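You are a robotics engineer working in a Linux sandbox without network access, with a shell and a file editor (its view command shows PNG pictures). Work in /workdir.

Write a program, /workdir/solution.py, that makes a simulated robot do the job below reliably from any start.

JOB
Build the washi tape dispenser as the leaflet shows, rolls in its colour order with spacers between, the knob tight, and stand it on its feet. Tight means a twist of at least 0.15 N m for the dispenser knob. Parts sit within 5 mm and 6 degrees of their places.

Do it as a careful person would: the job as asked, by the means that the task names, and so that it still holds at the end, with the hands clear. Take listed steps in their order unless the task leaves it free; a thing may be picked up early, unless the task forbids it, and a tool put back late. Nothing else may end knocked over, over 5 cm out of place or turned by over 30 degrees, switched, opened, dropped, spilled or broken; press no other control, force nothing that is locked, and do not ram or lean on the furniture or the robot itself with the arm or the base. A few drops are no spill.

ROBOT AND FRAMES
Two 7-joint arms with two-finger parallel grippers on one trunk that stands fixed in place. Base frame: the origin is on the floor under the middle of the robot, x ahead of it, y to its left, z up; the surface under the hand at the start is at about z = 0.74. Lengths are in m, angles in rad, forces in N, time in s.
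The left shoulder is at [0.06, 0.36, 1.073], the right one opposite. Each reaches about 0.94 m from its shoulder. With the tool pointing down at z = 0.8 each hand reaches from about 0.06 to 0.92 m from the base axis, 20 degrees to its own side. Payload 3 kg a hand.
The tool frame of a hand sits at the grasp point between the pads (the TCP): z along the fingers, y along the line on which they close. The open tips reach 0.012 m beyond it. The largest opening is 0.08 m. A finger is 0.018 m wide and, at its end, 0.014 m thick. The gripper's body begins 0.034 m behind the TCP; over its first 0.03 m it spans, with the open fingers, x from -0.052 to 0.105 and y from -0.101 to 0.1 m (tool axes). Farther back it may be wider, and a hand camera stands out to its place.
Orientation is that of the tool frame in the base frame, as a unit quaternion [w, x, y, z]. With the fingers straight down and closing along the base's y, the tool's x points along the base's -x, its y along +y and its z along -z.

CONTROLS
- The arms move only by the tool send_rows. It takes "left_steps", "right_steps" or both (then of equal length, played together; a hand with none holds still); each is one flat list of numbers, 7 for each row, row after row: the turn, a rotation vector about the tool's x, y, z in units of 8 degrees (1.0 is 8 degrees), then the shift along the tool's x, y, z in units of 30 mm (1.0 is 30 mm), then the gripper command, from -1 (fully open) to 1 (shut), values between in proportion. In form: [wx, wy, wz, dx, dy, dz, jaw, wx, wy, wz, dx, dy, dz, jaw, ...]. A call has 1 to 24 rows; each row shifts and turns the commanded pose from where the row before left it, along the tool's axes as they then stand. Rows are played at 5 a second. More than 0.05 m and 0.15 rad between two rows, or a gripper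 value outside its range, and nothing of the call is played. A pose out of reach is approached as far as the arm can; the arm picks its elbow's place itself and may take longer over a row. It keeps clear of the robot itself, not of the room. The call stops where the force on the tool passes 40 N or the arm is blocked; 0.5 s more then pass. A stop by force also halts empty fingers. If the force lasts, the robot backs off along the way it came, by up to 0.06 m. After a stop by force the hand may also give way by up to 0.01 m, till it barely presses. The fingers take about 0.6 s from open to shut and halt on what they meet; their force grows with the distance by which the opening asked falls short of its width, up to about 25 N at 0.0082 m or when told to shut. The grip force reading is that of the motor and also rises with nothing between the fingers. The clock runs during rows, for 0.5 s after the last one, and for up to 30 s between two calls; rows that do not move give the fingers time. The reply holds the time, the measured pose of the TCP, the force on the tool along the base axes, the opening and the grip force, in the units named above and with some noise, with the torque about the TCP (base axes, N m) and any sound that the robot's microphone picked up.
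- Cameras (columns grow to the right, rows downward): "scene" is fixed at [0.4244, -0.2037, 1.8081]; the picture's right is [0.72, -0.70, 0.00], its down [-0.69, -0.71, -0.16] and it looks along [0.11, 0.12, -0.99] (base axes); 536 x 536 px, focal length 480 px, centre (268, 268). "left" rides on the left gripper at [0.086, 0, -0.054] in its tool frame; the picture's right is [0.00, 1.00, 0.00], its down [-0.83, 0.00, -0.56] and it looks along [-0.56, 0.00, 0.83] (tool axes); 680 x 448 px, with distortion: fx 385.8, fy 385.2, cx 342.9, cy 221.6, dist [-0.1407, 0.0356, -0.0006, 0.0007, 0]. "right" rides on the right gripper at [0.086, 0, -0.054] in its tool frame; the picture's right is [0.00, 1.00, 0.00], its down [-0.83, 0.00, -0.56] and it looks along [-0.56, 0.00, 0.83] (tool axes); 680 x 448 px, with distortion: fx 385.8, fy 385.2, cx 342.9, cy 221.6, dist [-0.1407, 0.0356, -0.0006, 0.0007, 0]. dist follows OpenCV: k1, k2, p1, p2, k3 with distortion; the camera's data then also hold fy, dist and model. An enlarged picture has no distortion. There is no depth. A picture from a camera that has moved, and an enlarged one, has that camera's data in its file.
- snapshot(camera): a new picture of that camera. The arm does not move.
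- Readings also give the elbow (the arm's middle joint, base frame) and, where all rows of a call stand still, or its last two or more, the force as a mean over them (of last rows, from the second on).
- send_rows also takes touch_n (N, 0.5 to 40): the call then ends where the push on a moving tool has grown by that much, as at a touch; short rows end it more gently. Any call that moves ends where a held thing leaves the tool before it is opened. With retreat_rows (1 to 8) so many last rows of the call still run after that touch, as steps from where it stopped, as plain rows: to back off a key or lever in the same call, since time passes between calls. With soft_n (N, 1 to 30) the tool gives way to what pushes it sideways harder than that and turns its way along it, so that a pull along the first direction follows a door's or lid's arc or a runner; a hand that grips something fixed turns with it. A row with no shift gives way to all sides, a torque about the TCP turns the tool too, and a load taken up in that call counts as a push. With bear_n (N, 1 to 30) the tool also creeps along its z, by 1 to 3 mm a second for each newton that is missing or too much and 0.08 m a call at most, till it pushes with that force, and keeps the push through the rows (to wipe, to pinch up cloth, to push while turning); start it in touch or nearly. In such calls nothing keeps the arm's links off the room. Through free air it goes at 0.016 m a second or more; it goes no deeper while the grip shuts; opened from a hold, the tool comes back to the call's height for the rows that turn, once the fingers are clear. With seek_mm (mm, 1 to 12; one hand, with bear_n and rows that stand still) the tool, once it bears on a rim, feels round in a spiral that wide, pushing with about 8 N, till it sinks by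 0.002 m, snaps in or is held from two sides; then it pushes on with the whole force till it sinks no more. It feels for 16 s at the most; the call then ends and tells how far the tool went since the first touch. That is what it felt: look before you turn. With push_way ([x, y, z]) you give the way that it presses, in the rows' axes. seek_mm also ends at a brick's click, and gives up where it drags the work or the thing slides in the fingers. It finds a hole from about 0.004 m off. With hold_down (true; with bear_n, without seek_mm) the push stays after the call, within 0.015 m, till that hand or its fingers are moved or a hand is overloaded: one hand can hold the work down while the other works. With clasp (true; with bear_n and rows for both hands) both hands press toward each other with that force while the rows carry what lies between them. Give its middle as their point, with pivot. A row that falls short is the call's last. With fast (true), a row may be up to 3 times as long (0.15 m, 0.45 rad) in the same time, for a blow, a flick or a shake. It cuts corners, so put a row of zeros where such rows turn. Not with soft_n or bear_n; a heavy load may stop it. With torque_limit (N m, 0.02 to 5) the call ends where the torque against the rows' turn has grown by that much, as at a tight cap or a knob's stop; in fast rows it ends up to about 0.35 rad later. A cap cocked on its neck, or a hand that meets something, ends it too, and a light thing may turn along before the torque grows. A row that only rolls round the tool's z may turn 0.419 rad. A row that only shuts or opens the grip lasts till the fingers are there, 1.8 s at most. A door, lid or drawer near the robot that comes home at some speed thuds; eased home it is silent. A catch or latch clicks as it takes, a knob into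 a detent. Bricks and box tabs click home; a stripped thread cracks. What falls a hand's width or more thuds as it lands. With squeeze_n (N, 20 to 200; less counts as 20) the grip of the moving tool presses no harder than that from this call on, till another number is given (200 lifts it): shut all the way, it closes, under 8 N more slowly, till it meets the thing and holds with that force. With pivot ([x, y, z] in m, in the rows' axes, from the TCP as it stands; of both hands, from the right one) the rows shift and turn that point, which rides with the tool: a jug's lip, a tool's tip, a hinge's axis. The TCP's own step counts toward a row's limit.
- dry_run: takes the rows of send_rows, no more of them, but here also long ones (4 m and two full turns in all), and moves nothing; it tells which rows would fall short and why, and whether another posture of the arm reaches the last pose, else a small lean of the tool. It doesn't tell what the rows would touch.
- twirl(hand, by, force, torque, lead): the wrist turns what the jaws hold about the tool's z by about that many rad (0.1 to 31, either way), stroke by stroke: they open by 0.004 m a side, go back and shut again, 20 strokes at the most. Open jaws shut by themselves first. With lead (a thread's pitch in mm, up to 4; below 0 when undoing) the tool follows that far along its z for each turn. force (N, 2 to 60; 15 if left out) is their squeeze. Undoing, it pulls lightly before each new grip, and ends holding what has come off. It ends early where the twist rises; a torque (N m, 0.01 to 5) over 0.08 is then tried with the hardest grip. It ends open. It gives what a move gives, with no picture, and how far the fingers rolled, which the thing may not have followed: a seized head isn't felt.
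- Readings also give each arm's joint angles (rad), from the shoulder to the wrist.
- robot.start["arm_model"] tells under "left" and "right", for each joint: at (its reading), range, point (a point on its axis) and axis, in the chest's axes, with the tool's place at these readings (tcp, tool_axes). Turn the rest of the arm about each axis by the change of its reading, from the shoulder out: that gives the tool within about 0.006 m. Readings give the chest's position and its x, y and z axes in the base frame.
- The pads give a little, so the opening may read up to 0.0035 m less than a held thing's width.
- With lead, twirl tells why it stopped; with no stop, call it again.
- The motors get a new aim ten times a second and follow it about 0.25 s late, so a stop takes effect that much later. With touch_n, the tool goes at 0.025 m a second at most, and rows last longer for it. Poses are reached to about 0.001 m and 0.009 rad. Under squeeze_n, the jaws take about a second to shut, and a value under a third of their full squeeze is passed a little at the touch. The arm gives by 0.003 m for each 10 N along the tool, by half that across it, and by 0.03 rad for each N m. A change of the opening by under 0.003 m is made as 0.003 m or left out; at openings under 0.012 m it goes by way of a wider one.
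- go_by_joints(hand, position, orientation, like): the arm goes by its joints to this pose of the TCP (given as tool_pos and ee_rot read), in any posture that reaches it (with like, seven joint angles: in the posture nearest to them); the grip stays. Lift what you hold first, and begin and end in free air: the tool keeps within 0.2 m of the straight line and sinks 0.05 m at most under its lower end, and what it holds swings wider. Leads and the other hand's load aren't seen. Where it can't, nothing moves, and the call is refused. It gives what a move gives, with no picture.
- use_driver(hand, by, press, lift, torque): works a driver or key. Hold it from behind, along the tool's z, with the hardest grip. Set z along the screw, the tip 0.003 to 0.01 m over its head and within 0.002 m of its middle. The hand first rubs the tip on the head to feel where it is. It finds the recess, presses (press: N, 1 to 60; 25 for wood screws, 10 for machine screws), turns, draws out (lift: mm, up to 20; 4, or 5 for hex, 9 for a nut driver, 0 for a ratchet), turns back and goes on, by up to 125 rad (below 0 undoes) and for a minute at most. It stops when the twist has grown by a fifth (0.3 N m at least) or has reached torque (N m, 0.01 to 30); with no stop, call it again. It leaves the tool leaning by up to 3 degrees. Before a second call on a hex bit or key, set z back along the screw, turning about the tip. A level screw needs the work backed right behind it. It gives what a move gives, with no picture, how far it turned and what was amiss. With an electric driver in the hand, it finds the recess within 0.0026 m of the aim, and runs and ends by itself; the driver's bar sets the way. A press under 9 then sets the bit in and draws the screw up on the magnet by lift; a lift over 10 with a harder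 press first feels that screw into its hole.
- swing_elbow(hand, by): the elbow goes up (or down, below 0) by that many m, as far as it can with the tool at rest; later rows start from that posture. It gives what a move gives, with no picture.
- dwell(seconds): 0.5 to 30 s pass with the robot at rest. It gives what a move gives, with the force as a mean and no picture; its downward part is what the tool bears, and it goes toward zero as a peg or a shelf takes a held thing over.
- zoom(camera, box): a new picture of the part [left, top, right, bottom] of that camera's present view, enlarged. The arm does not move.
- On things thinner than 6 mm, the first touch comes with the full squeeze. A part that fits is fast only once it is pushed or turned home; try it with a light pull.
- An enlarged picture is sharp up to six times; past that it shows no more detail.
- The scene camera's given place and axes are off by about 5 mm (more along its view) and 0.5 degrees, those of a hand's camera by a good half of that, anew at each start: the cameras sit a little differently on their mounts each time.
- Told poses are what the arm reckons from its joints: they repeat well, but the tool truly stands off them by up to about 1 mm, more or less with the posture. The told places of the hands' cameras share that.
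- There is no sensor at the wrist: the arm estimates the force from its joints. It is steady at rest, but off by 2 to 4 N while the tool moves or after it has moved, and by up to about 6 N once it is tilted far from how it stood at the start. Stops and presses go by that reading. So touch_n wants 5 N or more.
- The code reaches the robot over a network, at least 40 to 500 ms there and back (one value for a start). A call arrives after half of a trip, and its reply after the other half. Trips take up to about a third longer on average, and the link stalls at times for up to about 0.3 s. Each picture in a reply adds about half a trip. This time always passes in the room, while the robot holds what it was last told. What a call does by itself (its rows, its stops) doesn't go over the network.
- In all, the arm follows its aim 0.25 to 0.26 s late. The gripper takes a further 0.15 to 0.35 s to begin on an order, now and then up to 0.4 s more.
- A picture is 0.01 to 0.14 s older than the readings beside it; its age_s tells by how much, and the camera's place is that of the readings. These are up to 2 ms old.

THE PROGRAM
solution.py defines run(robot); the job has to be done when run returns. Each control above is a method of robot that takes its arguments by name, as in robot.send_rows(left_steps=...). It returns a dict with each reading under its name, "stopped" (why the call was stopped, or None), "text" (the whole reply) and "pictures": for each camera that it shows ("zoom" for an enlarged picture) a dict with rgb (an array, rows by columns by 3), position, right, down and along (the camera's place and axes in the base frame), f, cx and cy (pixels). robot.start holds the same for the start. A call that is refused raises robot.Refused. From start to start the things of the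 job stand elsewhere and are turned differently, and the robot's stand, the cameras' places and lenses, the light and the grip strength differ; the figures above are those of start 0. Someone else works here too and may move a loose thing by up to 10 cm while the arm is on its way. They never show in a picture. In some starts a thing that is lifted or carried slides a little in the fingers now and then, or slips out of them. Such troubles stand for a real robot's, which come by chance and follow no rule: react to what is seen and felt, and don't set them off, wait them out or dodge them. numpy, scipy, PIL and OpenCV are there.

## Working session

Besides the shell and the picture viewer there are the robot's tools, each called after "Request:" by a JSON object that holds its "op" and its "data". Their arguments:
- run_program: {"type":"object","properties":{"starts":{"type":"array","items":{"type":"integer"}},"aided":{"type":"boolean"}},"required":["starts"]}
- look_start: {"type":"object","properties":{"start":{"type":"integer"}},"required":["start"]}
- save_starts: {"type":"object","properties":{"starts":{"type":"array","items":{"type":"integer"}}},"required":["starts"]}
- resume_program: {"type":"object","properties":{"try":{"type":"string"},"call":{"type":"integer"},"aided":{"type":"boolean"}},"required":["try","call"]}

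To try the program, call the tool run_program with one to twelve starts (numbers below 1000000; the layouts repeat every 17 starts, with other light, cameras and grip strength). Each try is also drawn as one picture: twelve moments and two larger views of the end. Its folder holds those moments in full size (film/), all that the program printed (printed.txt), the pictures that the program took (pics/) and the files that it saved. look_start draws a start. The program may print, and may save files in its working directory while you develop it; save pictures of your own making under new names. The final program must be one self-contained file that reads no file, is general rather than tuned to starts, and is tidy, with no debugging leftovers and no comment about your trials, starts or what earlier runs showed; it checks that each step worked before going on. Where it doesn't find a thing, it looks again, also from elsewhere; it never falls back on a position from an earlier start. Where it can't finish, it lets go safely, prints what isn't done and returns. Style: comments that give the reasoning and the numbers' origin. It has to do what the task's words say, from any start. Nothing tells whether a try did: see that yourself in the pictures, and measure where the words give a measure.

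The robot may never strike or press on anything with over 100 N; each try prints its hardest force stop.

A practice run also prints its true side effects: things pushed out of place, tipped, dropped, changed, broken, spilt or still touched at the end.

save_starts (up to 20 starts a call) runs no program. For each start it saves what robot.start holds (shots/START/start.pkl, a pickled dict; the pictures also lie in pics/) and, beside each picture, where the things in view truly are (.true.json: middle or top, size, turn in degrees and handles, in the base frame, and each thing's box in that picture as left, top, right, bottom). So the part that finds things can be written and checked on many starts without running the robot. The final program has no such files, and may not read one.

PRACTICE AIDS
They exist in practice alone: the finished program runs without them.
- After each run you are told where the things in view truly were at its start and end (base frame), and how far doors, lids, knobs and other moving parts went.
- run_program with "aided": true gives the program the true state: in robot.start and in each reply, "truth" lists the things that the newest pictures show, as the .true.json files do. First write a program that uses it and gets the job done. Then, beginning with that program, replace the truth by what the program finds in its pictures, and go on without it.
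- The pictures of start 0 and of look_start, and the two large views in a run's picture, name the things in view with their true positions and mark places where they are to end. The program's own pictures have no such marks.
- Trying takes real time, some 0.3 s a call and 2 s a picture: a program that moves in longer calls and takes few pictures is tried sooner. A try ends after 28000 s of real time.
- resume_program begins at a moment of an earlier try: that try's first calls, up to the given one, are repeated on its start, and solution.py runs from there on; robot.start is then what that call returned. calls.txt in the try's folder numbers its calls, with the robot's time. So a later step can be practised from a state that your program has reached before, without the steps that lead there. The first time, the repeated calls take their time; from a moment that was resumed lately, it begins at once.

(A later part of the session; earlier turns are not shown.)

```bash
cd /workdir; cat src/e_job.py
```

```text
# --------------------------------------------------------------------------------------- job

ATTEMPTS = 8  # at each step
KNOB_WIDTH = 30 * MM
SIDE_TOP = 125 * MM  # over the table, where the tightened knob rests
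# From the shoulder, in plan: an upright hand reaches 0.8 m (arm_model), of which 30 mm are kept
# in hand, and one that leans by 25 deg about 0.88 m.
UPRIGHT_REACH, LEANING_REACH = 0.77, 0.88


class Part:
    """A loose part. In mm: its seat in the axle's frame, its width between the pads, and how far
    the grasp point is held above the line on which the pads meet it."""

    def __init__(self, name, shape, seat, width, above, tray, perch):
        self.name, self.shape, self.seat = name, shape, frame(np.array(seat) * MM)
        self.width, self.above = width * MM, above * MM
        self.tray, self.perch = tray, perch  # whose tray it starts on, how high over the table
        self.pose = None  # where it was last seen lying
        self.lost_at = None  # where it was last missed, once it has left its perch
        self.misses = []  # tool poses at which the fingers did not get it

    @property
    def is_ring(self):
        return self.shape not in (RAIL, SIDE, KNOB)

    @property
    def resting_shape(self):
        return RAIL_IN_BLOCK if self.shape is RAIL else self.shape

    @property
    def middle(self):
        return apply(self.pose, self.shape.middle)

    @property
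    def leans(self):
        return 8 * DEG < tilt_of(self.pose) < 60 * DEG

    @property
    def lies(self):
        return tilt_of(self.pose) >= 60 * DEG

    @property
    def contact(self):
        """Its own point that comes between the pads. A standing rail is taken near its top."""
        return UP * 108 * MM if self.shape is RAIL and not self.lies else self.shape.middle

    def turn_over(self):
        """The rail's ends are alike, so either may count as its top."""
        self.pose = turned(self.pose, self.middle, self.pose[:3, 0] * np.pi)


def leaflet_steps():
    """The parts in the order in which they go on. The fingertips reach to 1.5 to 3 mm above a
    part's underside, and past that of the thin spacers, which lie on pedestals. The first roll is
    held 3 mm higher up, so that it can be brought farther down the axle."""
    parts = []
    for index, colour in enumerate(COLOUR_ORDER):
        if index:
            parts.append(Part(f"spacer {index}", SPACER, (0, 0, 6 + 18 * index), 49.5, 5,
                              "right", PEDESTAL))
        parts.append(Part(f"{colour} roll", ROLLS[colour], (0, 0, 9 + 18 * index), 43.4,
                          7 if index else 10, "left", TRAY_FLOOR))
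    return parts + [Part("rail", RAIL, (*RAIL_HOLE, 1), 13, 0, "left", 8 * MM),
                    Part("side", SIDE, (0, 0, 116), 56, 9, "right", PEDESTAL),
                    Part("knob", KNOB, (0, 0, 131), 30, 6, "left", TRAY_FLOOR)]


def box_distance(points, low, high):
    return np.linalg.norm(np.maximum(np.maximum(low - points, points - high), 0), axis=1).min()


def clearances(tool, gap, obstacles):
    """Least distances from the obstacle points to the open fingers and to the gripper's body.
    The sizes (mm) are those of the gripper's description, with the fingers a little enlarged."""
    points = apply(inverse(tool), obstacles) / MM
    points[:, 1] = abs(points[:, 1])
    half = gap / 2 / MM
    fingers = min(box_distance(points, [-11, half, -6], [11, half + 15, 12]),
                  box_distance(points, [-13, half, -34], [13, half + 35, -6]))
    palm = apply(tool, (lattice([78.5, 101, 0], 200) + [26.5, 0, -34]) * MM)
    body = box_distance(points, [-52, 0, -250], [105, 101, -34]) * MM
    return fingers * MM, min(body, palm[:, 2].min() - TABLE - TRAY_FLOOR)


class Job:
    def __init__(self, robot):
        self.left, self.right = Arm(robot, "left"), Arm(robot, "right")
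        self.arms = (self.left, self.right)
        self.parts, self.fitted = leaflet_steps(), []
        self.trays = {}  # pose of each arm's tray
        self.stands = []  # pedestals and the rail's block: tray, shape, pose on the tray
        self.site = (self.left.tool[:3, 3] + self.right.tool[:3, 3]) / 2  # where to build
        self.best_site = None  # the site as long as no part has fallen near it
        self.front = None  # how near to the robot the table surely comes
        self.axle = None  # the axle's pose as last seen
        self.tray_drawn = False
        self.todo = [("find the parts", self.survey),
                     ("set the axle between the trays", self.place_axle),
                     *((f"fit the {p.name}", functools.partial(self.fit, p)) for p in self.parts),
                     ("tighten the knob", self.tighten),
                     ("stand the dispenser on its feet", self.stand)]

    def build(self):
        attempts = 0
        while self.todo:
            name, step = self.todo[0]
            try:
                step()
                self.todo, attempts = self.todo[1:], 0
            except Retry as trouble:
                attempts += 1
                if attempts == ATTEMPTS:
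                    raise Failure(str(trouble)) from trouble
                print(f"Trying again to {name}: {trouble}.")
                self.withdraw()

    def withdraw(self):
        """Raises both hands. They keep a loose part, and let go of anything else."""
        for arm in self.arms:
            if arm.gap == 0 and arm.part is None:
                arm.open(arm.opening + 0.014)
            arm.rise()

    def finish(self):
        """Leaves both hands empty and well away from the work."""
        self.withdraw()
        for arm in self.arms:
            with contextlib.suppress(Retry):
                if arm.part is not None:
                    self.put_back(arm)
            if arm.part is not None:  # the way back is barred, so it is set down on the spot
                arm.feel(raised(arm.aim, TABLE + FINGERTIP - arm.aim[2, 3]), 5 * MM)
                arm.open(arm.opening + 0.012)
            with contextlib.suppress(Retry):
                self.park(arm)

    # Sharing the table between the arms

    def park(self, arm):
        """Raises the arm over the outer half of its tray. There, 0.35 m aside, there is room for
        the other hand to turn over the site with its camera, which sweeps a radius of 0.15 m."""
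        if (arm.tool[1, 3] - self.site[1]) * arm.outward < 0.33 or arm.tool[2, 3] < CLEAR - 0.01:
            place = np.array([self.site[0] - 0.03, self.site[1] + 0.35 * arm.outward, CLEAR + 0.02])
            arm.travel(arm.leaning(place, arm.azimuth(place)))

    def other(self, arm):
        return self.right if arm is self.left else self.left

    def use(self, arm):
        self.park(self.other(arm))
        return arm

    def arm_for(self, point):
        """The arm on whose side of the site a point lies, unless only the other reaches it."""
        return self.use(min(self.arms, key=lambda arm: 0.1 * (self.site - point)[1] * arm.outward
                            + max(span(point, arm.shoulder), UPRIGHT_REACH)))

    # What lies where

    def ground(self, point):
        """Height of the table or the tray's floor under a point."""
        inside = any(abs(apply(inverse(tray), point)[:2]).max() < TRAY_HALF
                     for tray in self.trays.values())
        return TABLE + TRAY_FLOOR * inside

    def pedestals(self):
        return [(self.trays[tray] @ pose)[:3, 3] for tray, shape, pose in self.stands
                if shape is STANDS[SPACER]]

    def loose(self, but=None):
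        return [part for part in self.parts
                if part is not but and part not in self.fitted and part.pose is not None]

    def things(self, but):
        """The shapes and poses of what stands on the table and the trays."""
        things = [(part.shape, part.pose) for part in self.loose(but)]
        things += [(shape, self.trays[tray] @ pose) for tray, shape, pose in self.stands]
        if self.axle is not None:
            things += [(AXLE, self.axle)] + [(p.shape, self.axle @ p.seat) for p in self.fitted]
        return things

    def obstacles(self, but):
        things = self.things(but) + [(TRAY_RIM, tray) for tray in self.trays.values()]
        return np.vstack([apply(pose, shape.cloud) for shape, pose in things])

    def seated(self, but=None):
        """The solids of the fitted parts, in the axle's frame."""
        return [solid for part in self.fitted if part is not but
                for solid in shifted(part.shape.solids, part.seat[:3, 3])]

    def in_place(self, part):
        """The part's shape, as far as it shows among the others on the axle."""
        return part.shape.behind(shifted(AXLE.solids + self.seated(but=part), -part.seat[:3, 3]))

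    def dispenser(self):
        """The axle's shape with what is on it. The spacers hardly show against the cloth."""
        if not self.fitted:
            return AXLE
        solids = AXLE.solids + self.seated()
        spacers = [solid for solid in solids if solid.colour == SPACER.colour]
        return Shape([solid for solid in solids if solid not in spacers], spacers)

    def survey(self):
        """Calibrates each camera on the rings of its arm's tray, and notes what lies there."""
        middles = [self.find_rings(arm) for arm in self.arms]
        self.site, self.trays, self.stands = np.mean(middles, axis=0), {}, []
        for arm, middle in zip(self.arms, middles):
            self.calibrate(self.use(arm), middle)
            self.survey_tray(arm, middle)
        corners = lattice([TRAY_HALF, TRAY_HALF, 0], TRAY_HALF)
        self.front = np.mean([apply(tray, corners)[:, 0].min() for tray in self.trays.values()])
        self.site = self.best_site = self.choose_site()

    def own_parts(self, arm, rings_only=False):
        return [part for part in self.parts
                if part.tray == arm.side and (part.is_ring or not rings_only)]

    def spot_parts(self, view, parts, centre, radius):
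        """Notes the poses of the parts that the view shows on their perches, and returns these."""
        for shape in dict.fromkeys(part.resting_shape for part in parts):
            alike = [part for part in parts if part.resting_shape is shape]
            guess = upright([centre[0], centre[1], TABLE + alike[0].perch])
            poses = [pose for pose, _ in find(view, shape, guess, radius, 3 + len(alike))
                     if alike[0].tray not in self.trays or self.ground(pose[:3, 3]) > TABLE]
            # Of like parts the one nearest to the site is taken first.
            poses = sorted(poses[:len(alike)], key=lambda pose: span(pose[:3, 3], self.site))
            for part, pose in itertools.zip_longest(alike, poses):
                part.pose = pose
        return [part for part in parts if part.pose is not None]

    def find_rings(self, arm):
        """The middle of the rings on an arm's tray, from the start picture or from further ones."""
        def views():
            yield arm.first_view
            # Each of these views takes in about 0.5 m, so they cover the arm's half of the table.
            for x, y in ((0.68, 0.3), (0.55, 0.3), (0.8, 0.3), (0.68, 0.5), (0.68, 0.1)):
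                self.use(arm).travel(arm.looking_at(np.array([x, y * arm.outward, TABLE]), 0.45, 0))
                yield arm.look()

        for view in views():
            centre = apply(view.camera, [0, 0, 0.4])
            rings = self.spot_parts(view, self.own_parts(arm, rings_only=True), centre, 0.4)
            if len(rings) >= 2:
                return np.mean([ring.pose[:3, 3] for ring in rings], axis=0)
        raise Failure(f"the {arm.side} tray was not found")

    def overviews(self, arm, middle):
        """Aimed beyond the middle of the rings, these views take in the tray's far row as well."""
        for distance in (0.4, 0.46, 0.34):
            arm.travel(arm.looking_at(middle + [0.05, 0, 0], distance, 0))
            yield arm.look()

    def calibrate(self, arm, middle):
        """Turning the hand shows the camera's offset across the tool, rolling it the offset along
        the tool, and a near view tells its offset from its angle."""
        for view in self.overviews(arm, middle):
            rings = self.spot_parts(view, self.own_parts(arm, rings_only=True), middle, 0.2)
            if len(rings) >= 4:
                break
        else:
            raise Retry(f"too few rings show on the {arm.side} tray")
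        middles = np.array([apply(ring.pose, ring.shape.middle) for ring in rings])
        centre = middles.mean(0)
        poses = [arm.looking_at(centre, 0.3, arm.azimuth(centre) + turn * DEG, roll * DEG)
                 for turn, roll in ((80, 0), (15, 22), (-15, -22), (-80, 0))]
        # The near view is taken over the nearest rings, well away from the upright rail.
        nearest = middles[middles[:, 0] < middles[:, 0].min() + 0.05].mean(0)
        poses.append(arm.looking_at(nearest + [0.025, 0, 0], 0.18, 0))
        views = [view]
        for pose in poses:
            arm.travel(pose)
            views.append(arm.look())
        sightings = [(view.tool, {}) for view in views]
        for view, (_, seen) in zip(views, sightings):
            for index, ring in enumerate(rings):
                fit, quality = locate_resting(view, ring.shape, ring.pose, 14 * MM, rise=3 * MM)
                if quality > GOOD_FIT and view.outline(ring.shape, fit)[2] > 0.95:
                    seen[index] = apply(inverse(view.camera) @ fit, ring.shape.middle)
        count = sum(len(seen) for _, seen in sightings)
        if count < 3 * len(views) or arm.calibrate(sightings, middles) > 0.2 * MM:
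            raise Retry(f"the {arm.side} camera could not be calibrated")

    def survey_tray(self, arm, middle):
        """Notes the tray and its parts. Without the tray, the base plate may pass for the side."""
        parts = self.own_parts(arm)
        for view in self.overviews(arm, middle):
            found = self.spot_parts(view, parts, middle, 0.2)
            if len(found) >= 3 and arm.side not in self.trays:
                tray = find_tray(view, np.mean([part.middle for part in found], axis=0))
                if tray is not None:
                    self.trays[arm.side] = tray
            if sum(self.ground(part.middle) > TABLE for part in found) == len(parts):
                break
        if arm.side not in self.trays:
            raise Retry(f"the {arm.side} tray's rim does not show")
        for part in found:
            if part.shape in STANDS:
                place = inverse(self.trays[arm.side]) @ standing(part.pose)
                self.stands.append((arm.side, STANDS[part.shape], place))

    def tray_distance(self, points):
        return np.min([np.linalg.norm(np.maximum(abs(apply(inverse(tray), points)[..., :2])
                                                 - TRAY_HALF, 0), axis=-1)
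                       for tray in self.trays.values()], axis=0)

    def choose_site(self, avoid=None):
< truncated lines 308-696 >
...           self.lose(part, self.axle[:3, 3], "the part is not in its seat")

    def is_seated(self, arm, part):
        """Looks whether the part sits in its place, and if so counts it as fitted."""
        shape = self.in_place(part)
        tilt, turn = 2 * DEG * (part.shape is RAIL), 2 * DEG * (part.shape is SIDE)
        facing = arm.azimuth(self.axle[:3, 3]) if part.is_ring else bearing(self.axle[:3, 0])
        self.fitted.append(part)
        for heading in (facing, facing - 50 * DEG, facing + 50 * DEG):
            arm.travel(arm.leaning(self.axle[:3, 3] + UP * 0.195 - 0.02 * level(heading), heading))
            view = arm.look(apply(self.axle, AXLE.cloud))
            if heading != facing:  # perhaps the part is on, but the axle has been nudged
                self.see_axle(view)
            seat = self.axle @ part.seat
            pose, quality = locate(view, shape, seat, [[2 * MM, 2 * MM, 4 * MM, tilt, tilt, turn]],
                                   [MM, MM, 2 * MM, DEG, DEG, turn / 2])
            error = apply(pose, shape.middle) - apply(seat, shape.middle)
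            # The job allows 5 mm. Seen from above, a height is much less certain than a place.
            if quality > GOOD_FIT and np.linalg.norm(error / [3, 3, 6]) < MM:
                return True
        self.fitted.pop()
        return False

    def tool_for(self, arm, seat, heading):
        """The tool pose that holds the part at this pose; round parts may be turned any way."""
        if arm.part.shape.round:
            axes = pointing_down(heading)
            axis = axes @ arm.held[:3, 2]
            axes = rotation_by(turn_onto(axis * np.sign(axis[2]), UP)) @ axes
            middle = arm.part.shape.middle
            return frame(apply(seat, middle) - axes @ apply(arm.held, middle), axes)
        return seat @ inverse(arm.held)

    def present(self, arm, heading, height, advance=0.0):
        """Carries the part to a height over its seat and a little beyond it, so that the camera
        sees past it, and measures the axle from there. Returns the view."""
        for _ in range(3):
            over = frame(UP * height + advance * level(heading)) @ self.axle @ arm.part.seat
            goal = self.tool_for(arm, over, heading)
            if not arm.can_take(goal):
                break
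            arm.travel(goal)
            before = self.axle
            view = self.measure_held(arm, arm.look())
            view.blockers.append((arm.part.shape.solids, view.tool @ arm.held))
            if self.see_axle(view):
                return view
            fits = find(view, self.dispenser(), before, 0.12)
            if not fits:
                break
            self.axle = standing(fits[0][0])
        self.put_back(arm)
        self.hunt_axle()
        raise Retry("the axle has moved")

    def close_up(self, arm, shape, pose, points=None):
        """A finer measure of a seat, from an enlarged picture of it or of these points of it."""
        view = arm.look(apply(pose, shape.cloud if points is None else points), 8 * MM)
        view.blockers.append((arm.part.shape.solids, view.tool @ arm.held))
        turn, tilt = DEG * (not shape.round), 0.3 * DEG * (shape is RAIL)
        pose, quality = locate(view, shape, pose, [[2 * MM, 2 * MM, 0, 0, 0, 2 * turn]],
                               [MM, MM, 0.3 * MM, tilt, tilt, turn])
        if quality < GOOD_FIT:
            raise Retry("the seat cannot be made out")
        return pose

    def line_up(self, arm, seat, heading, height):
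        """Holds the part at a height straight over the seat, as measured in the fingers there,
        to within half the 0.7 mm of play that the holes have."""
        over = raised(seat, height)
        for _ in range(3):
            goal = self.tool_for(arm, over, heading)
            arm.move(goal, step=0.02)
            self.measure_held(arm)
            needed = self.tool_for(arm, over, heading)
            if np.linalg.norm(apply(needed @ inverse(goal), over[:3, 3]) - over[:3, 3]) < 3 * MM:
                break
        arm.move(needed)
        arm.correct(needed, over[:3, 3], 0.35 * MM)

    def lower(self, arm, depth, step=2 * MM):
        """Lowers the part until it touches. Returns how much of the depth is left."""
        bottom = arm.tool[2, 3] - depth
        arm.feel(raised(arm.aim, -depth), step)
        self.check_held(arm)
        return arm.tool[2, 3] - bottom

    def thread(self, arm):
        """Passes a ring over the axle as far as the palm allows; it slides the rest of the way."""
        part, heading = arm.part, arm.azimuth(self.axle[:3, 3])
        # A spacer, white like the cloth, only shows against a tray. A hand that has to lean with
        # its camera up does not reach as far, unless it faces across the table too.
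        if part.shape is SPACER or arm.held[0, 2] > 0.1:
            heading = bearing(self.trays[self.other(arm).side][:3, 3] - self.axle[:3, 3])
        top = AXLE_HEIGHT - part.seat[2, 3]
        self.present(arm, heading, top + 0.035, 0.01)
        seat = self.axle @ part.seat
        # The stud may come within 3 mm of the palm, which begins 34 mm behind the grasp point.
        stud_depth = (arm.held[2, 3] + 31 * MM) / abs(arm.held[2, 2])
        above_shoulder, release = 119 * MM - part.seat[2, 3], max(top - stud_depth, MM)
        goal = self.tool_for(arm, raised(seat, above_shoulder), heading)
        arm.move(raised(goal, 0.025), goal, step=0.02)
        self.check_held(arm)
        arm.correct(goal, goal[:3, 3], 0.8 * MM)
        if self.lower(arm, above_shoulder - release, 4 * MM) > 3 * MM:
            raise Retry("the ring caught on the axle's shoulder")

    def insert_rail(self, arm):
        part = arm.part
        heading = bearing(-self.axle[:3, :3] @ part.seat[:3, 3])  # rolls behind, not in the way
        self.present(arm, heading, AXLE_HEIGHT + 0.02)
        if not arm.feel(self.tool_for(arm, raised(self.axle @ part.seat, 0.03), heading), 5 * MM):
            raise Retry("the rail met something on the way down")
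        self.measure_held(arm)
        self.axle = self.close_up(arm, Shape([BASE], self.seated() + [COLUMN]), self.axle)
        self.line_up(arm, self.axle @ part.seat, heading, 11 * MM)
        if self.lower(arm, 11 * MM) > 3 * MM:
            raise Retry("the rail missed its hole")

    def lay_side(self, arm):
        part, rail = arm.part, self.fitted[-1]
        heading = heading_of(self.axle @ part.seat @ inverse(arm.held))
        self.present(arm, heading, 0.135, 0.008)  # the plate hides all that is nearer
        neck = self.close_up(arm, Shape(AXLE_TOP, self.seated()), self.axle)
        pose = self.close_up(arm, self.in_place(rail), self.axle @ rail.seat,
                             RAIL.cloud[RAIL.cloud[:, 2] > 0.07])
        # Both holes share what the rail's top and the neck are off their nominal distance.
        ends = np.array([neck[:3, 3], apply(pose, [0, 0, 0.119])])
        yaw = bearing(ends[1] - ends[0]) - bearing(rail.seat[:3, 3])
        seat = upright([*ends.mean(0)[:2], TABLE], yaw) @ frame(-rail.seat[:3, 3] * [0.5, 0.5, 0])
        self.line_up(arm, seat @ part.seat, heading, 22 * MM)
        if self.lower(arm, 22 * MM) > 3 * MM:
            raise Retry("the side caught on the neck or the rail")

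    def start_knob(self, arm):
        """Sets the knob on the stud, where its thread takes hold 4.5 mm down."""
        part, heading = arm.part, arm.azimuth(self.axle[:3, 3])
        self.present(arm, heading, 0.04, 0.03)
        stud = self.close_up(arm, Shape(AXLE_TOP[3:], self.seated()), self.axle)
        self.line_up(arm, stud @ part.seat, heading, 7 * MM)
        if self.lower(arm, 8 * MM, 1.5 * MM) < 3.5 * MM:
            return
        # A knob that jumps onto the thread trips the stop as well. Then it lifts the dispenser.
        arm.move(raised(arm.aim, 7 * MM), step=3 * MM)
        side = self.axle @ self.fitted[-1].seat
        view = arm.look()
        view.blockers.append((part.shape.solids, view.tool @ arm.held))
        pose, quality = locate(view, SIDE, raised(side, 5 * MM), [np.r_[3, 3, 9, 0, 0, 50] * MM],
                               np.r_[2, 2, 5, 20, 20, 20] * MM)
        lift = pose[2, 3] - side[2, 3]
        if quality < GOOD_FIT or lift < 3.5 * MM:
            raise Retry("the knob missed the stud")
        self.lower(arm, lift + MM, 1.5 * MM)

    # Tightening

    def tighten(self):
        """Screws the knob down in strokes, pressing so that the cloth holds the dispenser still.

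        The cloth holds about 0.014 N m for each newton, and then lets the dispenser turn along.
        Under a light press that tells that the knob is home. When it happens under 20 to 24 N,
        the knob has taken about 0.3 N m, and as it can never take much more, the thread is safe.
        Weak fingers slide under that press; it is then eased to 16 N, which still gives 0.22 N m.
        The arm's own torque reading is too noisy for this.
        """
        self.place_axle(np.pi)
        arm = self.use(self.left)
        self.inspect_axle(arm, bearing(self.axle[:3, 0]))
        arm.gap = KNOB_WIDTH + 0.012
        grasp = self.turning_grasp(arm, heading_of(arm.aim))
        arm.move(raised(grasp, 0.025))
        if not arm.feel(grasp, 5 * MM):
            raise Retry("the fingers met something on the way down")
        home, presses = False, iter((24, 21, 18))
        for _ in range(18):  # the thread takes six turns, which are eight strokes
            asked = next(presses, 16) if home else 11
            along, press = self.stroke(arm, asked, (36 if home else 280) * DEG)
            if home and along > 6 * DEG and press >= asked - 4:  # the reading is off by up to 4 N
                self.fitted[-1].seat = frame(UP * SIDE_TOP)
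                return
            # In a long stroke the dispenser creeps by up to 20 deg while the knob still runs.
            home = (along > 6 * DEG or not press) if home else along > 30 * DEG
        raise Retry("the knob does not come tight")

    def turning_grasp(self, arm, heading):
        """The fingertips stay 8 mm over the side, as they may slide down the knob when pressing."""
        return arm.leaning(self.axle[:3, 3] + UP * (SIDE_TOP + 8 * MM + FINGERTIP), heading)

    def stroke(self, arm, press, angle):
        """Grips the knob, presses (N) and turns it. Returns how far the dispenser turned along,
        and how hard the hand still pressed on the knob at the end."""
        def clear_of_side():  # fingertips on the side would drive that instead of the knob
            return arm.tool[2, 3] - FINGERTIP > TABLE + SIDE_TOP + 2 * MM

        # The stroke lies in the middle of the wrist's range.
        grasp = self.turning_grasp(arm, arm.azimuth(self.axle[:3, 3]) + angle / 2 - 40 * DEG)
        arm.play(arm.rows(arm.aim, grasp, 0.02, arm.spin_to(grasp)))
        if not arm.close(KNOB_WIDTH, 200):
            raise Retry("the fingers missed the knob")
        idle = arm.push
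        for _ in range(3):
            missing = press - (arm.push - idle)
            if missing > 2 and clear_of_side():  # arm and pads together give by 0.6 mm for 1 N
                arm.move(raised(arm.aim, -missing * 0.6 * MM), step=3 * MM)
        done = clear_of_side() and arm.play([np.r_[0, 0, 0, 0, 0, angle / 12]] * 12)
        press = arm.push - idle if done and clear_of_side() else 0
        arm.move(raised(arm.aim, grasp[2, 3] - arm.aim[2, 3]))
        arm.open(KNOB_WIDTH + 0.012)
        seat = self.fitted[-2].seat
        knob = shifted(KNOB.solids, self.fitted[-1].seat[:3, 3] - seat[:3, 3])
        side, quality = locate_resting(arm.look(), Shape(SIDE.solids, knob), self.axle @ seat,
                                       8 * MM, np.pi)
        if quality < GOOD_FIT:
            raise Retry("the side cannot be made out")
        before, self.axle = self.axle, standing(side)
        return abs(wrap(bearing(self.axle[:3, 0]) - bearing(before[:3, 0]))), press

    # Standing it up

    def stand(self):
        """Tips the dispenser over its base plate's foot edge, holding it by the knob.

        The hand leans by 52 deg at first and by 38 deg the other way at the end, which keeps
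        the palm off the table. Swivelling by 55 deg on the way keeps both ends within reach.
        """
        self.place_axle(12 * DEG)
        arm = self.use(self.left)
        self.inspect_axle(arm, bearing(self.axle[:3, 0]))
        heading = bearing(-self.axle[:3, 1])
        # At the knob's top, the leaning fingertips stay 4 mm clear of the side.
        grasp = frame(self.axle[:3, 3] + UP * 143.5 * MM, pointing_down(heading, 52 * DEG))
        arm.gap = 0.05
        arm.travel(grasp @ frame([0, 0, -0.04]))
        if not arm.feel(grasp, 5 * MM) or not arm.close(KNOB_WIDTH, 200):
            raise Retry("the fingers missed the knob")
        held = inverse(grasp) @ self.axle
        # Standing, the dispenser reaches up to 85 mm from its middle.
        end = np.array([max(self.site[0], self.front + 0.09), self.middle_of_gap(), TABLE])
        swivel = wrap(arm.azimuth(end) - 120 * DEG - heading)
        poses = [self.tipped(share, swivel, end) for share in np.linspace(0, 1, 25)]
        rows = [row for start, goal in zip(poses, poses[1:])
                for row in arm.rows(start @ inverse(held), goal @ inverse(held), 0.02)]
        arm.play(rows)
        arm.open(0.05)
        arm.move(arm.aim @ frame([0, 0, -0.05]))
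        arm.rise()
        if not self.is_standing(poses[-1]):
            self.hunt_axle()
            raise Retry("the dispenser has dropped back on its base plate")

    def middle_of_gap(self):
        places = self.site + lattice([0, 0.06, 0], 5 * MM)
        return places[self.tray_distance(places).argmax(), 1]

    def tipped(self, share, swivel, end):
        """The axle's pose part of the way over. The foot edge stays on the table and glides back
        once the weight has passed over it, so that the dispenser ends centred on the end point."""
        foot = apply(self.axle, [0, -FOOT, 0])
        pose = turned(self.axle, foot, self.axle[:3, 0] * share * np.pi / 2)
        pose = turned(pose, foot, UP * swivel * share)
        last_foot = end - SIDE_TOP / 2 * level(bearing(-self.axle[:3, 1]) + swivel)
        return frame((last_foot - foot) * share ** 2) @ pose

    def is_standing(self, pose):
        shape = self.dispenser()
        for view, _ in itertools.islice(self.lookouts(apply(pose, UP * 0.07)), 3):
            _, quality = locate_resting(view, Shape(shape.solids, shape.covers, (0, 0, 70)), pose,
                                        0.03, 20 * DEG)
            if quality > GOOD_FIT:
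                return True
        return False


def run(robot):
    job = Job(robot)
    try:
        job.build()
    except (Failure, robot.Refused) as trouble:
        print(f"Stopped: {trouble}. Not done: {'; '.join(name for name, _ in job.todo)}.")
    with contextlib.suppress(robot.Refused):
        job.finish()
```

```bash
cd /workdir; sed -n 305,700p src/e_job.py
```

```text
                       for tray in self.trays.values()], axis=0)

    def choose_site(self, avoid=None):
        """A place between the trays that both hands reach upright, well back from the edge and,
        if a part is given, far enough from that to let a hand down beside the axle."""
        middle = np.mean([tray[:3, 3] for tray in self.trays.values()], axis=0)
        places = middle + lattice([0.1, 0.06, 0], 5 * MM)
        reach = np.max([np.linalg.norm((places - arm.shoulder)[:, :2], axis=1)
                        for arm in self.arms], axis=0)
        depth = places[:, 0] - self.front
        # The base plate reaches 65 mm from the axle; 10 and 20 mm more keep it off the edge and the
        # trays. Within 0.72 m the wrist has room for every heading.
        cost = (np.maximum(reach, 0.72) + 0.2 * abs(depth - 0.14)
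                + 0.2 * abs(places[:, 1] - middle[1]) + 5 * np.maximum(0.075 - depth, 0)
                + 5 * np.maximum(0.085 - self.tray_distance(places), 0))
        if avoid is not None:
            room = 0.135 if avoid.shape in (RAIL, SIDE) else 0.1  # these leave no choice of heading
            apart, shift = (np.linalg.norm((places - point)[:, :2], axis=1)
                            for point in (avoid.middle, self.axle[:3, 3]))
            cost += 3 * np.maximum(room - apart, 0) + 5 * np.maximum(reach - UPRIGHT_REACH, 0)
            cost += 0.4 * shift
        return places[cost.argmin()]

    # Looking again

    def lookouts(self, around):
        """Yields views from above: of a place, of its surroundings, then of the whole table."""
        near = [around + (x, y, 0) for x, y in ((0, 0), (-0.12, 0), (0.12, 0), (0, 0.2), (0, -0.2))]
        wide = self.site + [0.03, 0, 0] + lattice([0.15, 0.5, 0], 0.25)
        for spot in [*near, *sorted(wide, key=lambda spot: span(spot, around))]:
            spot = np.array([spot[0], spot[1], TABLE])
            arm = self.arm_for(spot)
            pose = arm.looking_at(spot, 0.34, arm.azimuth(spot))
            if arm.can_take(pose):
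                arm.travel(pose)
                yield arm.look(), spot

    def spot(self, view, part, centre, radius):
        """The pose of a part that has been moved or has fallen, or None. It may lie on the
        ground, lean on something or have caught on top of the axle."""
        shape = part.shape
        top = self.axle[:3, 3] + UP * (SIDE_TOP if shape is KNOB else 0.105)
        # Propped on a 12 mm rim or on another part, a ring leans by up to 30 deg; it hangs on the
        # axle's neck at 40 deg. The rail lies or leans in its block. The fit takes up 15 deg more.
        tilts = (0, 13, 26) if part.is_ring else (0, 7, 14, 21, 90) if shape is RAIL else (0,)
        guesses = fallen_poses(view, shape, np.r_[centre[:2], TABLE + 2 * MM], radius, tilts)
        if span(top, centre) < radius and shape is not RAIL:
            tilts = (0, 20, 40) if part.is_ring else (0,)
            guesses += fallen_poses(view, shape, top, 0.04, tilts)[:2]
        view.blockers += [(other.solids, pose) for other, pose in self.things(but=part)
                          if other is not STANDS[SPACER]]
        # Other spacers look the same as this one, and the base plate has the side's outline.
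        twins = [other.pose for other in self.loose(but=part) if other.shape is shape]
        twins = np.array([*twins, self.axle])[:, :3, 3]
        best, best_quality = None, GOOD_FIT + 0.1  # with so much freedom, wrong fits do better too
        for guess in guesses:
            near = min(span(guess[:3, 3], arm.shoulder) for arm in self.arms) < LEANING_REACH
            if near and best_quality < 0.92 and view.outline(shape, guess)[2] > 0.5:
                pose, quality = self.fit_fallen(view, shape, guess)
                apart = np.linalg.norm(twins - pose[:3, 3], axis=1).min()
                if quality > best_quality and apart > 14 * MM:
                    best, best_quality = pose, quality
        return best

    def fit_fallen(self, view, shape, guess):
        """Takes the part to lie flat if that fits nearly as well as leaning does."""
        def lowered(pose, height):  # along the line of sight, which keeps its place in the picture
            sight = apply(pose, shape.middle) - view.eye
            return frame(-height * sight / sight[2]) @ pose

        pose, _ = locate_tilted(view, shape, guess)
        middle, axis = apply(pose, shape.middle), pose[:3, 2]
        judge, flat_axis, flat_height = view.quality, UP, shape.middle[2]
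        if shape is RAIL:  # its ends are too small for their edges to tell a wrong fit
            judge, flat_axis, flat_height = view.colour_fit, level(bearing(axis)), 6.5 * MM
        gap = min(point[2] - self.ground(point) for point in apply(pose, shape.cloud))
        if gap < 0.03 and axis @ flat_axis > 0.7:
            flat = turned(pose, middle, turn_onto(axis, flat_axis))
            ground = self.ground(middle)
            if any(span(middle, pedestal) < 0.02 for pedestal in self.pedestals()):
                ground = TABLE + PEDESTAL
            flat = lowered(flat, middle[2] - ground - flat_height)
            flat, _ = locate_resting(view, shape, flat, 3 * MM, rise=0)
            if judge(shape, flat) > judge(shape, pose) - 0.05:
                return flat, judge(shape, flat)
        return lowered(pose, gap if gap < 4 * MM else 0), judge(shape, pose)

    def hunt(self, part):
        around = self.trays[part.tray][:3, 3] if part.lost_at is None else part.lost_at
        for view, spot in self.lookouts(around):
            part.pose = self.spot(view, part, spot, 0.22)
            if part.pose is not None:  # the cloth's print can pass for a part until it is enlarged
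                view = self.arm_for(spot).look(apply(part.pose, part.shape.cloud), 0.04)
                part.pose = self.spot(view, part, part.middle, 0.03)
            if part.pose is not None:
                return
        raise Failure(f"the {part.name} was not found within reach")

    def lose(self, part, place, why):
        part.pose, part.lost_at = None, place.copy()
        raise Retry(why)

    def see_axle(self, view, reach=8 * MM):
        """Measures the axle in a view, also if it has been moved. Returns whether it was seen."""
        shape = self.dispenser()
        pose, quality = locate_resting(view, shape, self.axle, reach, 25 * DEG)
        if quality < GOOD_FIT:
            return False
        self.axle = standing(pose)
        return True

    def hunt_axle(self):
        shape = self.dispenser()
        for view, spot in self.lookouts(self.site if self.axle is None else self.axle[:3, 3]):
            fits = find(view, shape, upright(spot), 0.2)
            if fits:
                self.axle = standing(fits[0][0])
                return
        raise Failure("the axle was not found standing")

    def inspect_axle(self, arm, heading):
        """Measures the axle from close above; if it is not there, finds it and starts over."""
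        over = self.axle[:3, 3] + UP * 0.2 + 0.01 * level(heading)
        arm.travel(arm.leaning(over, heading))
        if not self.see_axle(arm.look(), 14 * MM):
            self.hunt_axle()
            raise Retry("the axle has moved")

    # Picking up and putting down

    def grasp_pose(self, arm, part, turn, lift, back, share):
        """The tool pose for a turn against the part's own direction, an extra height, a shift
        toward the camera, and the share of the part's tilt that the hand follows."""
        contact = apply(part.pose, part.contact)
        way = arm.azimuth(contact)
        if part.shape is SIDE or part.leans or part.lies:
            way = bearing(part.pose[:3, 0 if part.shape is SIDE else 2])
        contact -= back * part.pose[:3, 2] * np.sign(np.cos(turn))
        tool = arm.leaning(contact + UP * (part.above + lift), way + turn)
        tool = turned(tool, contact, share * turn_onto(UP, part.pose[:3, 2]))
        # The fingertips stay 1 mm clear of the ground, but need all there is of a thin spacer.
        floor = self.ground(tool[:3, 3]) + MM * (part.shape is not SPACER)
        corners = apply(tool, lattice([9 * MM, part.width / 2 + 0.02, 0], 1) + UP * FINGERTIP)
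        return raised(tool, max(0, floor - corners[:, 2].min()))

    def plan_grasp(self, arm, part):
        """The opening and the choices for grasp_pose that leave the hand most room.
        Costs are lengths (m) of room that they are worth."""
        turns = [(turn, abs(turn) * MM) for turn in np.arange(-110, 111, 10) * DEG]
        if part.shape is SIDE:  # only its foot and the edge opposite are parallel
            turns = [(0, 0), (np.pi, 4 * MM)]
        elif part.leans or part.lies:  # the pads close along the line about which it has tipped
            turns = [(turn * DEG, 0) for turn in (-20, 0, 20, 160, 180, 200)]
        lifts = (0, 4 * MM) if part.leans or part.shape not in (SPACER, SIDE) else (0,)
        backs = (0, 0.02, 0.04) if part.lies else (0,)
        shares = (1, 0.5, 0) if part.leans else (0,)
        obstacles, options = self.obstacles(but=part), []
        for (turn, cost), lift, back, share in itertools.product(turns, lifts, backs, shares):
            tool = self.grasp_pose(arm, part, turn, lift, back, share)
            swing, sideways, _ = part.pose[:3, 2] @ tool[:3, :3]
            cost += 0.5 * lift + 0.03 * back + 0.05 * abs(sideways)
            cost += 8 * MM * sum(discrepancy(tool, other) < 0.03 for other in part.misses)
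            if part.leans:
                # What is left of the tilt, the hand has to make up for at the axle. It is worse
                # where it turns a ring's face from the camera, or the palm onto the axle's stud.
                cost += 0.04 * abs(swing) + 0.02 * swing * (1 if part.shape is RAIL else -1)
            for gap in part.width + np.array([16, 8]) * MM if arm.can_take(tool) else ():
                fingers, body = clearances(tool, gap, obstacles)
                room = 2 * min(fingers, 3 * MM) + 0.7 * min(body, 15 * MM) + 0.2 * gap
                room -= 0.03 * (fingers == 0) + 0.06 * (body < 2 * MM)
                options.append((room - cost, gap, turn, lift, back, share))
        if not options:
            raise Failure(f"the {part.name} is out of reach")
        return max(options)[1:]

    def fetch(self, part):
        """Picks the part up and returns the arm that holds it."""
        for _ in range(6):
            if part.pose is None:
                self.hunt(part)
            self.make_room(part)
            arm = self.arm_for(part.middle)
            if part.shape is SIDE:
                self.draw_tray(arm, part)
            arm.gap, *plan = self.plan_grasp(arm, part)
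            expected = self.grasp_pose(arm, part, *plan)
            arm.travel(raised(expected, 0.06))
            if self.look_again(arm.look(), part):
                grasp = self.grasp_pose(arm, part, *plan)
                shift, turn = np.linalg.norm(offset(expected, grasp).reshape(2, 3), axis=1)
                if shift < 12 * MM and turn < 15 * DEG:
                    self.take(arm, part, grasp)
                    return arm
        raise Retry("the part does not stay where it is seen")

    def make_room(self, part):
        """Has the axle stand ready for a part, and moves it away from one that has fallen."""
        turn = np.pi if part.shape is KNOB else 25 * DEG
        if part.lost_at is None:
            self.place_axle(turn)
        elif part.middle[2] < TABLE + 0.06:  # a higher one may hang on the axle
            self.place_axle(turn, avoid=part)

    def look_again(self, view, part):
        """Measures a part from close above. Returns whether it is still there or near by."""
        middle, axis = part.middle, part.pose[:3, 2]
        if part.lost_at is None:
            shape = part.resting_shape
            part.pose, quality = locate_resting(view, shape, part.pose, 12 * MM, rise=0)
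            if quality > GOOD_FIT:
                return True
        part.pose, part.lost_at = self.spot(view, part, middle, 0.12), middle
        if part.pose is not None and part.lies and part.pose[:3, 2] @ axis < 0:
            part.turn_over()
        return part.pose is not None

    def take(self, arm, part, grasp):
        """Brings the open fingers down over the part and shuts them."""
        top = apply(part.pose, part.shape.cloud)[:, 2].max()
        arm.move(raised(grasp, top + FINGERTIP + 6 * MM - grasp[2, 3]))
        arm.feel(grasp, 5 * MM)
        if arm.tool[2, 3] > grasp[2, 3] + 2 * MM or not arm.close(part.width):
            part.misses.append(grasp)
            raise Retry("the fingers did not get hold of the part")
        arm.part, arm.held, arm.rest = part, inverse(arm.tool) @ part.pose, part.pose
        arm.held[1, 3] -= apply(arm.held, part.contact)[1]  # the fingers have centred it
        if part.shape is RAIL:
            axis = arm.held[:3, 2]  # they have also turned it parallel to the pads
            arm.held = turned(arm.held, np.zeros(3), turn_onto(axis, axis * [1, 0, 1]))
            if part.leans:  # it has to leave its block lengthwise
                arm.move(frame(0.025 * part.pose[:3, 2]) @ arm.aim, step=0.01)

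    def hand_over(self, giver):
        """Turns a rail upright that was picked up lying, and returns the other arm, which takes
        it by the top. The giver's camera hangs 0.11 m under its fingers and has to clear the axle.
        """
        part, taker = giver.part, self.other(self.use(giver))
        place = self.site + UP * (AXLE_HEIGHT + 0.13)
        heading = giver.azimuth(place) - 75 * DEG * giver.outward
        giver.travel(frame(place, pointing_down(heading)))
        giver.move(frame(place, pointing_down(heading, 90 * DEG)))
        self.check_held(giver)
        part.pose = giver.tool @ giver.held
        if part.pose[2, 2] < 0:
            part.turn_over()
        taker.gap = part.width + 0.02
        taker.travel(taker.leaning(apply(part.pose, part.contact) + UP * 0.06, heading + np.pi))
        part.pose, quality = self.fit_fallen(taker.look(), RAIL, part.pose)
        if quality < GOOD_FIT:
            raise Retry("the rail cannot be made out in the other hand")
        self.take(taker, part, taker.leaning(apply(part.pose, part.contact), heading + np.pi))
        giver.open(part.width + 0.02)
        giver.move(giver.aim @ frame([0, 0, -0.08]))
        taker.rest = frame([0, 0.075 * taker.outward, 0]) @ standing(part.pose)  # beside the axle
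        return self.use(taker)

    def draw_tray(self, arm, part):
        """Draws the side's tray nearer by an empty pedestal if the hand could only reach the side
        leaning, with one pad above its edge. By 36 mm at most: the tray may not end 50 mm off."""
        spare = arm.spare_reach_over(part.middle + UP * part.above)
        tray, azimuth = self.trays[part.tray], arm.azimuth(part.pose[:3, 3])
        if spare > 4 * MM or self.tray_drawn or self.ground(part.pose[:3, 3]) == TABLE:
            return
        pedestal = min(self.pedestals(), key=lambda place: span(place, arm.shoulder))
        # Closing along the tray's diagonal, the fingers pass between the neighbouring pedestals.
        heading = bearing(tray[:3, 0]) + 45 * DEG
        grasp = frame(pedestal + UP * (TRAY_FLOOR + 2 * MM + FINGERTIP), pointing_down(heading))
        arm.gap = 0.056
        arm.travel(raised(grasp, 0.025))
        if not arm.feel(grasp, 5 * MM) or not arm.close(0.04):
            raise Retry("the fingers missed the tray's pedestal")
        shift = frame(-level(azimuth) * min(14 * MM - spare, 36 * MM))
        self.tray_drawn = True
        arm.feel(shift @ grasp)
        arm.open(0.056)
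        shift = frame((arm.tool - grasp)[:3, 3] * [1, 1, 0])
        self.trays[part.tray], part.pose = shift @ tray, shift @ part.pose

    def put_back(self, arm):
        """Returns the held part to where it was taken from."""
        arm.part.pose, back = arm.rest, arm.rest @ inverse(arm.held)
        if not arm.can_take(raised(back, 0.035)):  # swung too far to be set down level
            back = arm.leaning(back[:3, 3], arm.azimuth(back[:3, 3]))
        arm.travel(raised(back, 0.035))
        arm.correct(raised(back, 0.035), back[:3, 3], 0.5 * MM)
        arm.feel(back)
        arm.open(arm.opening + 0.012)
        arm.rise()

    def check_held(self, arm):
        if not arm.grips(arm.part.width):
            part, arm.part = arm.part, None
            self.lose(part, arm.tool[:3, 3], "the part has slipped out of the fingers")

    def measure_held(self, arm, view=None):
        """Finds the part in the fingers. It can slide along the pads and swing between them."""
        self.check_held(arm)
        part = arm.part
        view = view or arm.look(apply(arm.tool @ arm.held, part.shape.cloud))
        spin = 0 if part.shape.round else 1.5 * DEG
        spread = [2 * MM, 0.5 * MM, 1.5 * MM, 1.5 * DEG, 4 * DEG, spin]
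        reaches = [[4 * MM, 0, 4 * MM, 0, 5 * DEG, 0], [15 * MM, 0, 15 * MM, 0, 35 * DEG, 0]]
        # After a real slide the old pose scores less by 1 or more; the cloth's print can tip the
        # scale toward a false one by 0.1.
        pose, quality = locate(view, part.shape, view.tool @ arm.held, reaches, spread, view.tool,
                               doubt=0.25)
        if quality < GOOD_FIT:
            self.put_back(arm)
            raise Retry("the part cannot be made out in the fingers")
        arm.held = inverse(view.tool) @ pose
        return view

    # Setting the axle between the trays

    def turn_due(self):
        """The turn that brings the rail toward the robot: both hands can then look along the
        plate, and the left one can tip the dispenser sideways, where its wrist has most room."""
        return wrap(self.left.azimuth(self.site) + 25 * DEG - bearing(self.axle[:3, 0]))

    def place_axle(self, tolerance=25 * DEG, avoid=None):
        if self.axle is None:
            self.hunt_axle()
        self.site = self.best_site if avoid is None else self.choose_site(avoid)
        for _ in range(4):
            if span(self.axle[:3, 3], self.site) < 0.02 and abs(self.turn_due()) < tolerance:
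                return
            self.move_axle()
        raise Retry("the axle does not stay in its place")

    def move_axle(self):
        place, (height, width) = self.axle[:3, 3], self.axle_grip()
        arm = min(self.arms, key=lambda arm: span(place, arm.shoulder))
        if self.fitted and span(place, self.left.shoulder) < UPRIGHT_REACH:
            arm = self.left  # it has most of the work that follows
        self.use(arm)
        # An upright hand shares the turn out evenly about the line from its shoulder. One that has
        # to lean only draws the axle nearer, since pads that lean sideways would tip it.
        turn = self.turn_due() if arm.spare_reach_over(place + UP * height) > 4 * MM else 0
        heading = arm.azimuth(place) - 0.5 * turn
        self.inspect_axle(arm, heading)
        place = self.axle[:3, 3]
        grasp = arm.leaning(place + UP * height, heading)
        arm.gap = width + 0.02
        arm.move(raised(grasp, AXLE_HEIGHT + 0.03 - height))
        if not arm.feel(grasp, 5 * MM) or not arm.close(width):
            raise Retry("the fingers missed the axle")
        # Carried 3 mm over the cloth, or 4 mm over a rim that the base plate may reach, the axle
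        # stays upright should it slip.
        way = np.linspace(place, self.site, 8)
        lift = 16 * MM if self.tray_distance(way).min() < 0.068 else 3 * MM
        poses = [frame((self.site - place) * share) @ turned(grasp, place, UP * turn * share)
                 for share in np.linspace(0, 1, 2 + int(abs(turn) / (100 * DEG)))]
        carried = arm.move(*(raised(pose, lift) for pose in poses), step=0.015)
        if carried:
            arm.feel(poses[-1])
        self.axle = standing(arm.tool @ inverse(grasp) @ self.axle)
        arm.open(width + 0.02)
        self.inspect_axle(arm, arm.azimuth(self.axle[:3, 3]))

    def axle_grip(self):
        """Height and width of the best hold on the axle as far as it is built. The fingertips
        stay at least 1.5 mm over the shoulder or the topmost part."""
        shapes = [part.shape for part in self.fitted]
        if KNOB in shapes:
            return 142.5 * MM, KNOB_WIDTH
        if SIDE in shapes:
            return 139 * MM, 6 * MM  # the stud
        if len(shapes) > 8:
            return 129.5 * MM, 12 * MM  # the neck
        return 109 * MM, 28.6 * MM  # the column, with the stud 7 mm short of the palm

    # Fitting a part

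    def fit(self, part):
        arm = next((arm for arm in self.arms if arm.part is part), None)
        if arm is None:
            # A part lost over the axle may have fallen into place.
            if part.pose is None and part.lost_at is not None:
                over_axle = span(part.lost_at, self.axle[:3, 3]) < 0.08
                if over_axle and self.is_seated(self.arm_for(self.axle[:3, 3]), part):
                    return
            arm = self.fetch(part)
        self.check_held(arm)
        if abs(arm.held[2, 2]) < 0.5:
            arm = self.hand_over(arm)
        if part.is_ring:
            self.thread(arm)
        else:
            {RAIL: self.insert_rail, SIDE: self.lay_side, KNOB: self.start_knob}[part.shape](arm)
        arm.open(part.width + 0.014)
        if not self.is_seated(arm, part):
            self.lose(part, self.axle[:3, 3], "the part is not in its seat")

    def is_seated(self, arm, part):
        """Looks whether the part sits in its place, and if so counts it as fitted."""
        shape = self.in_place(part)
```

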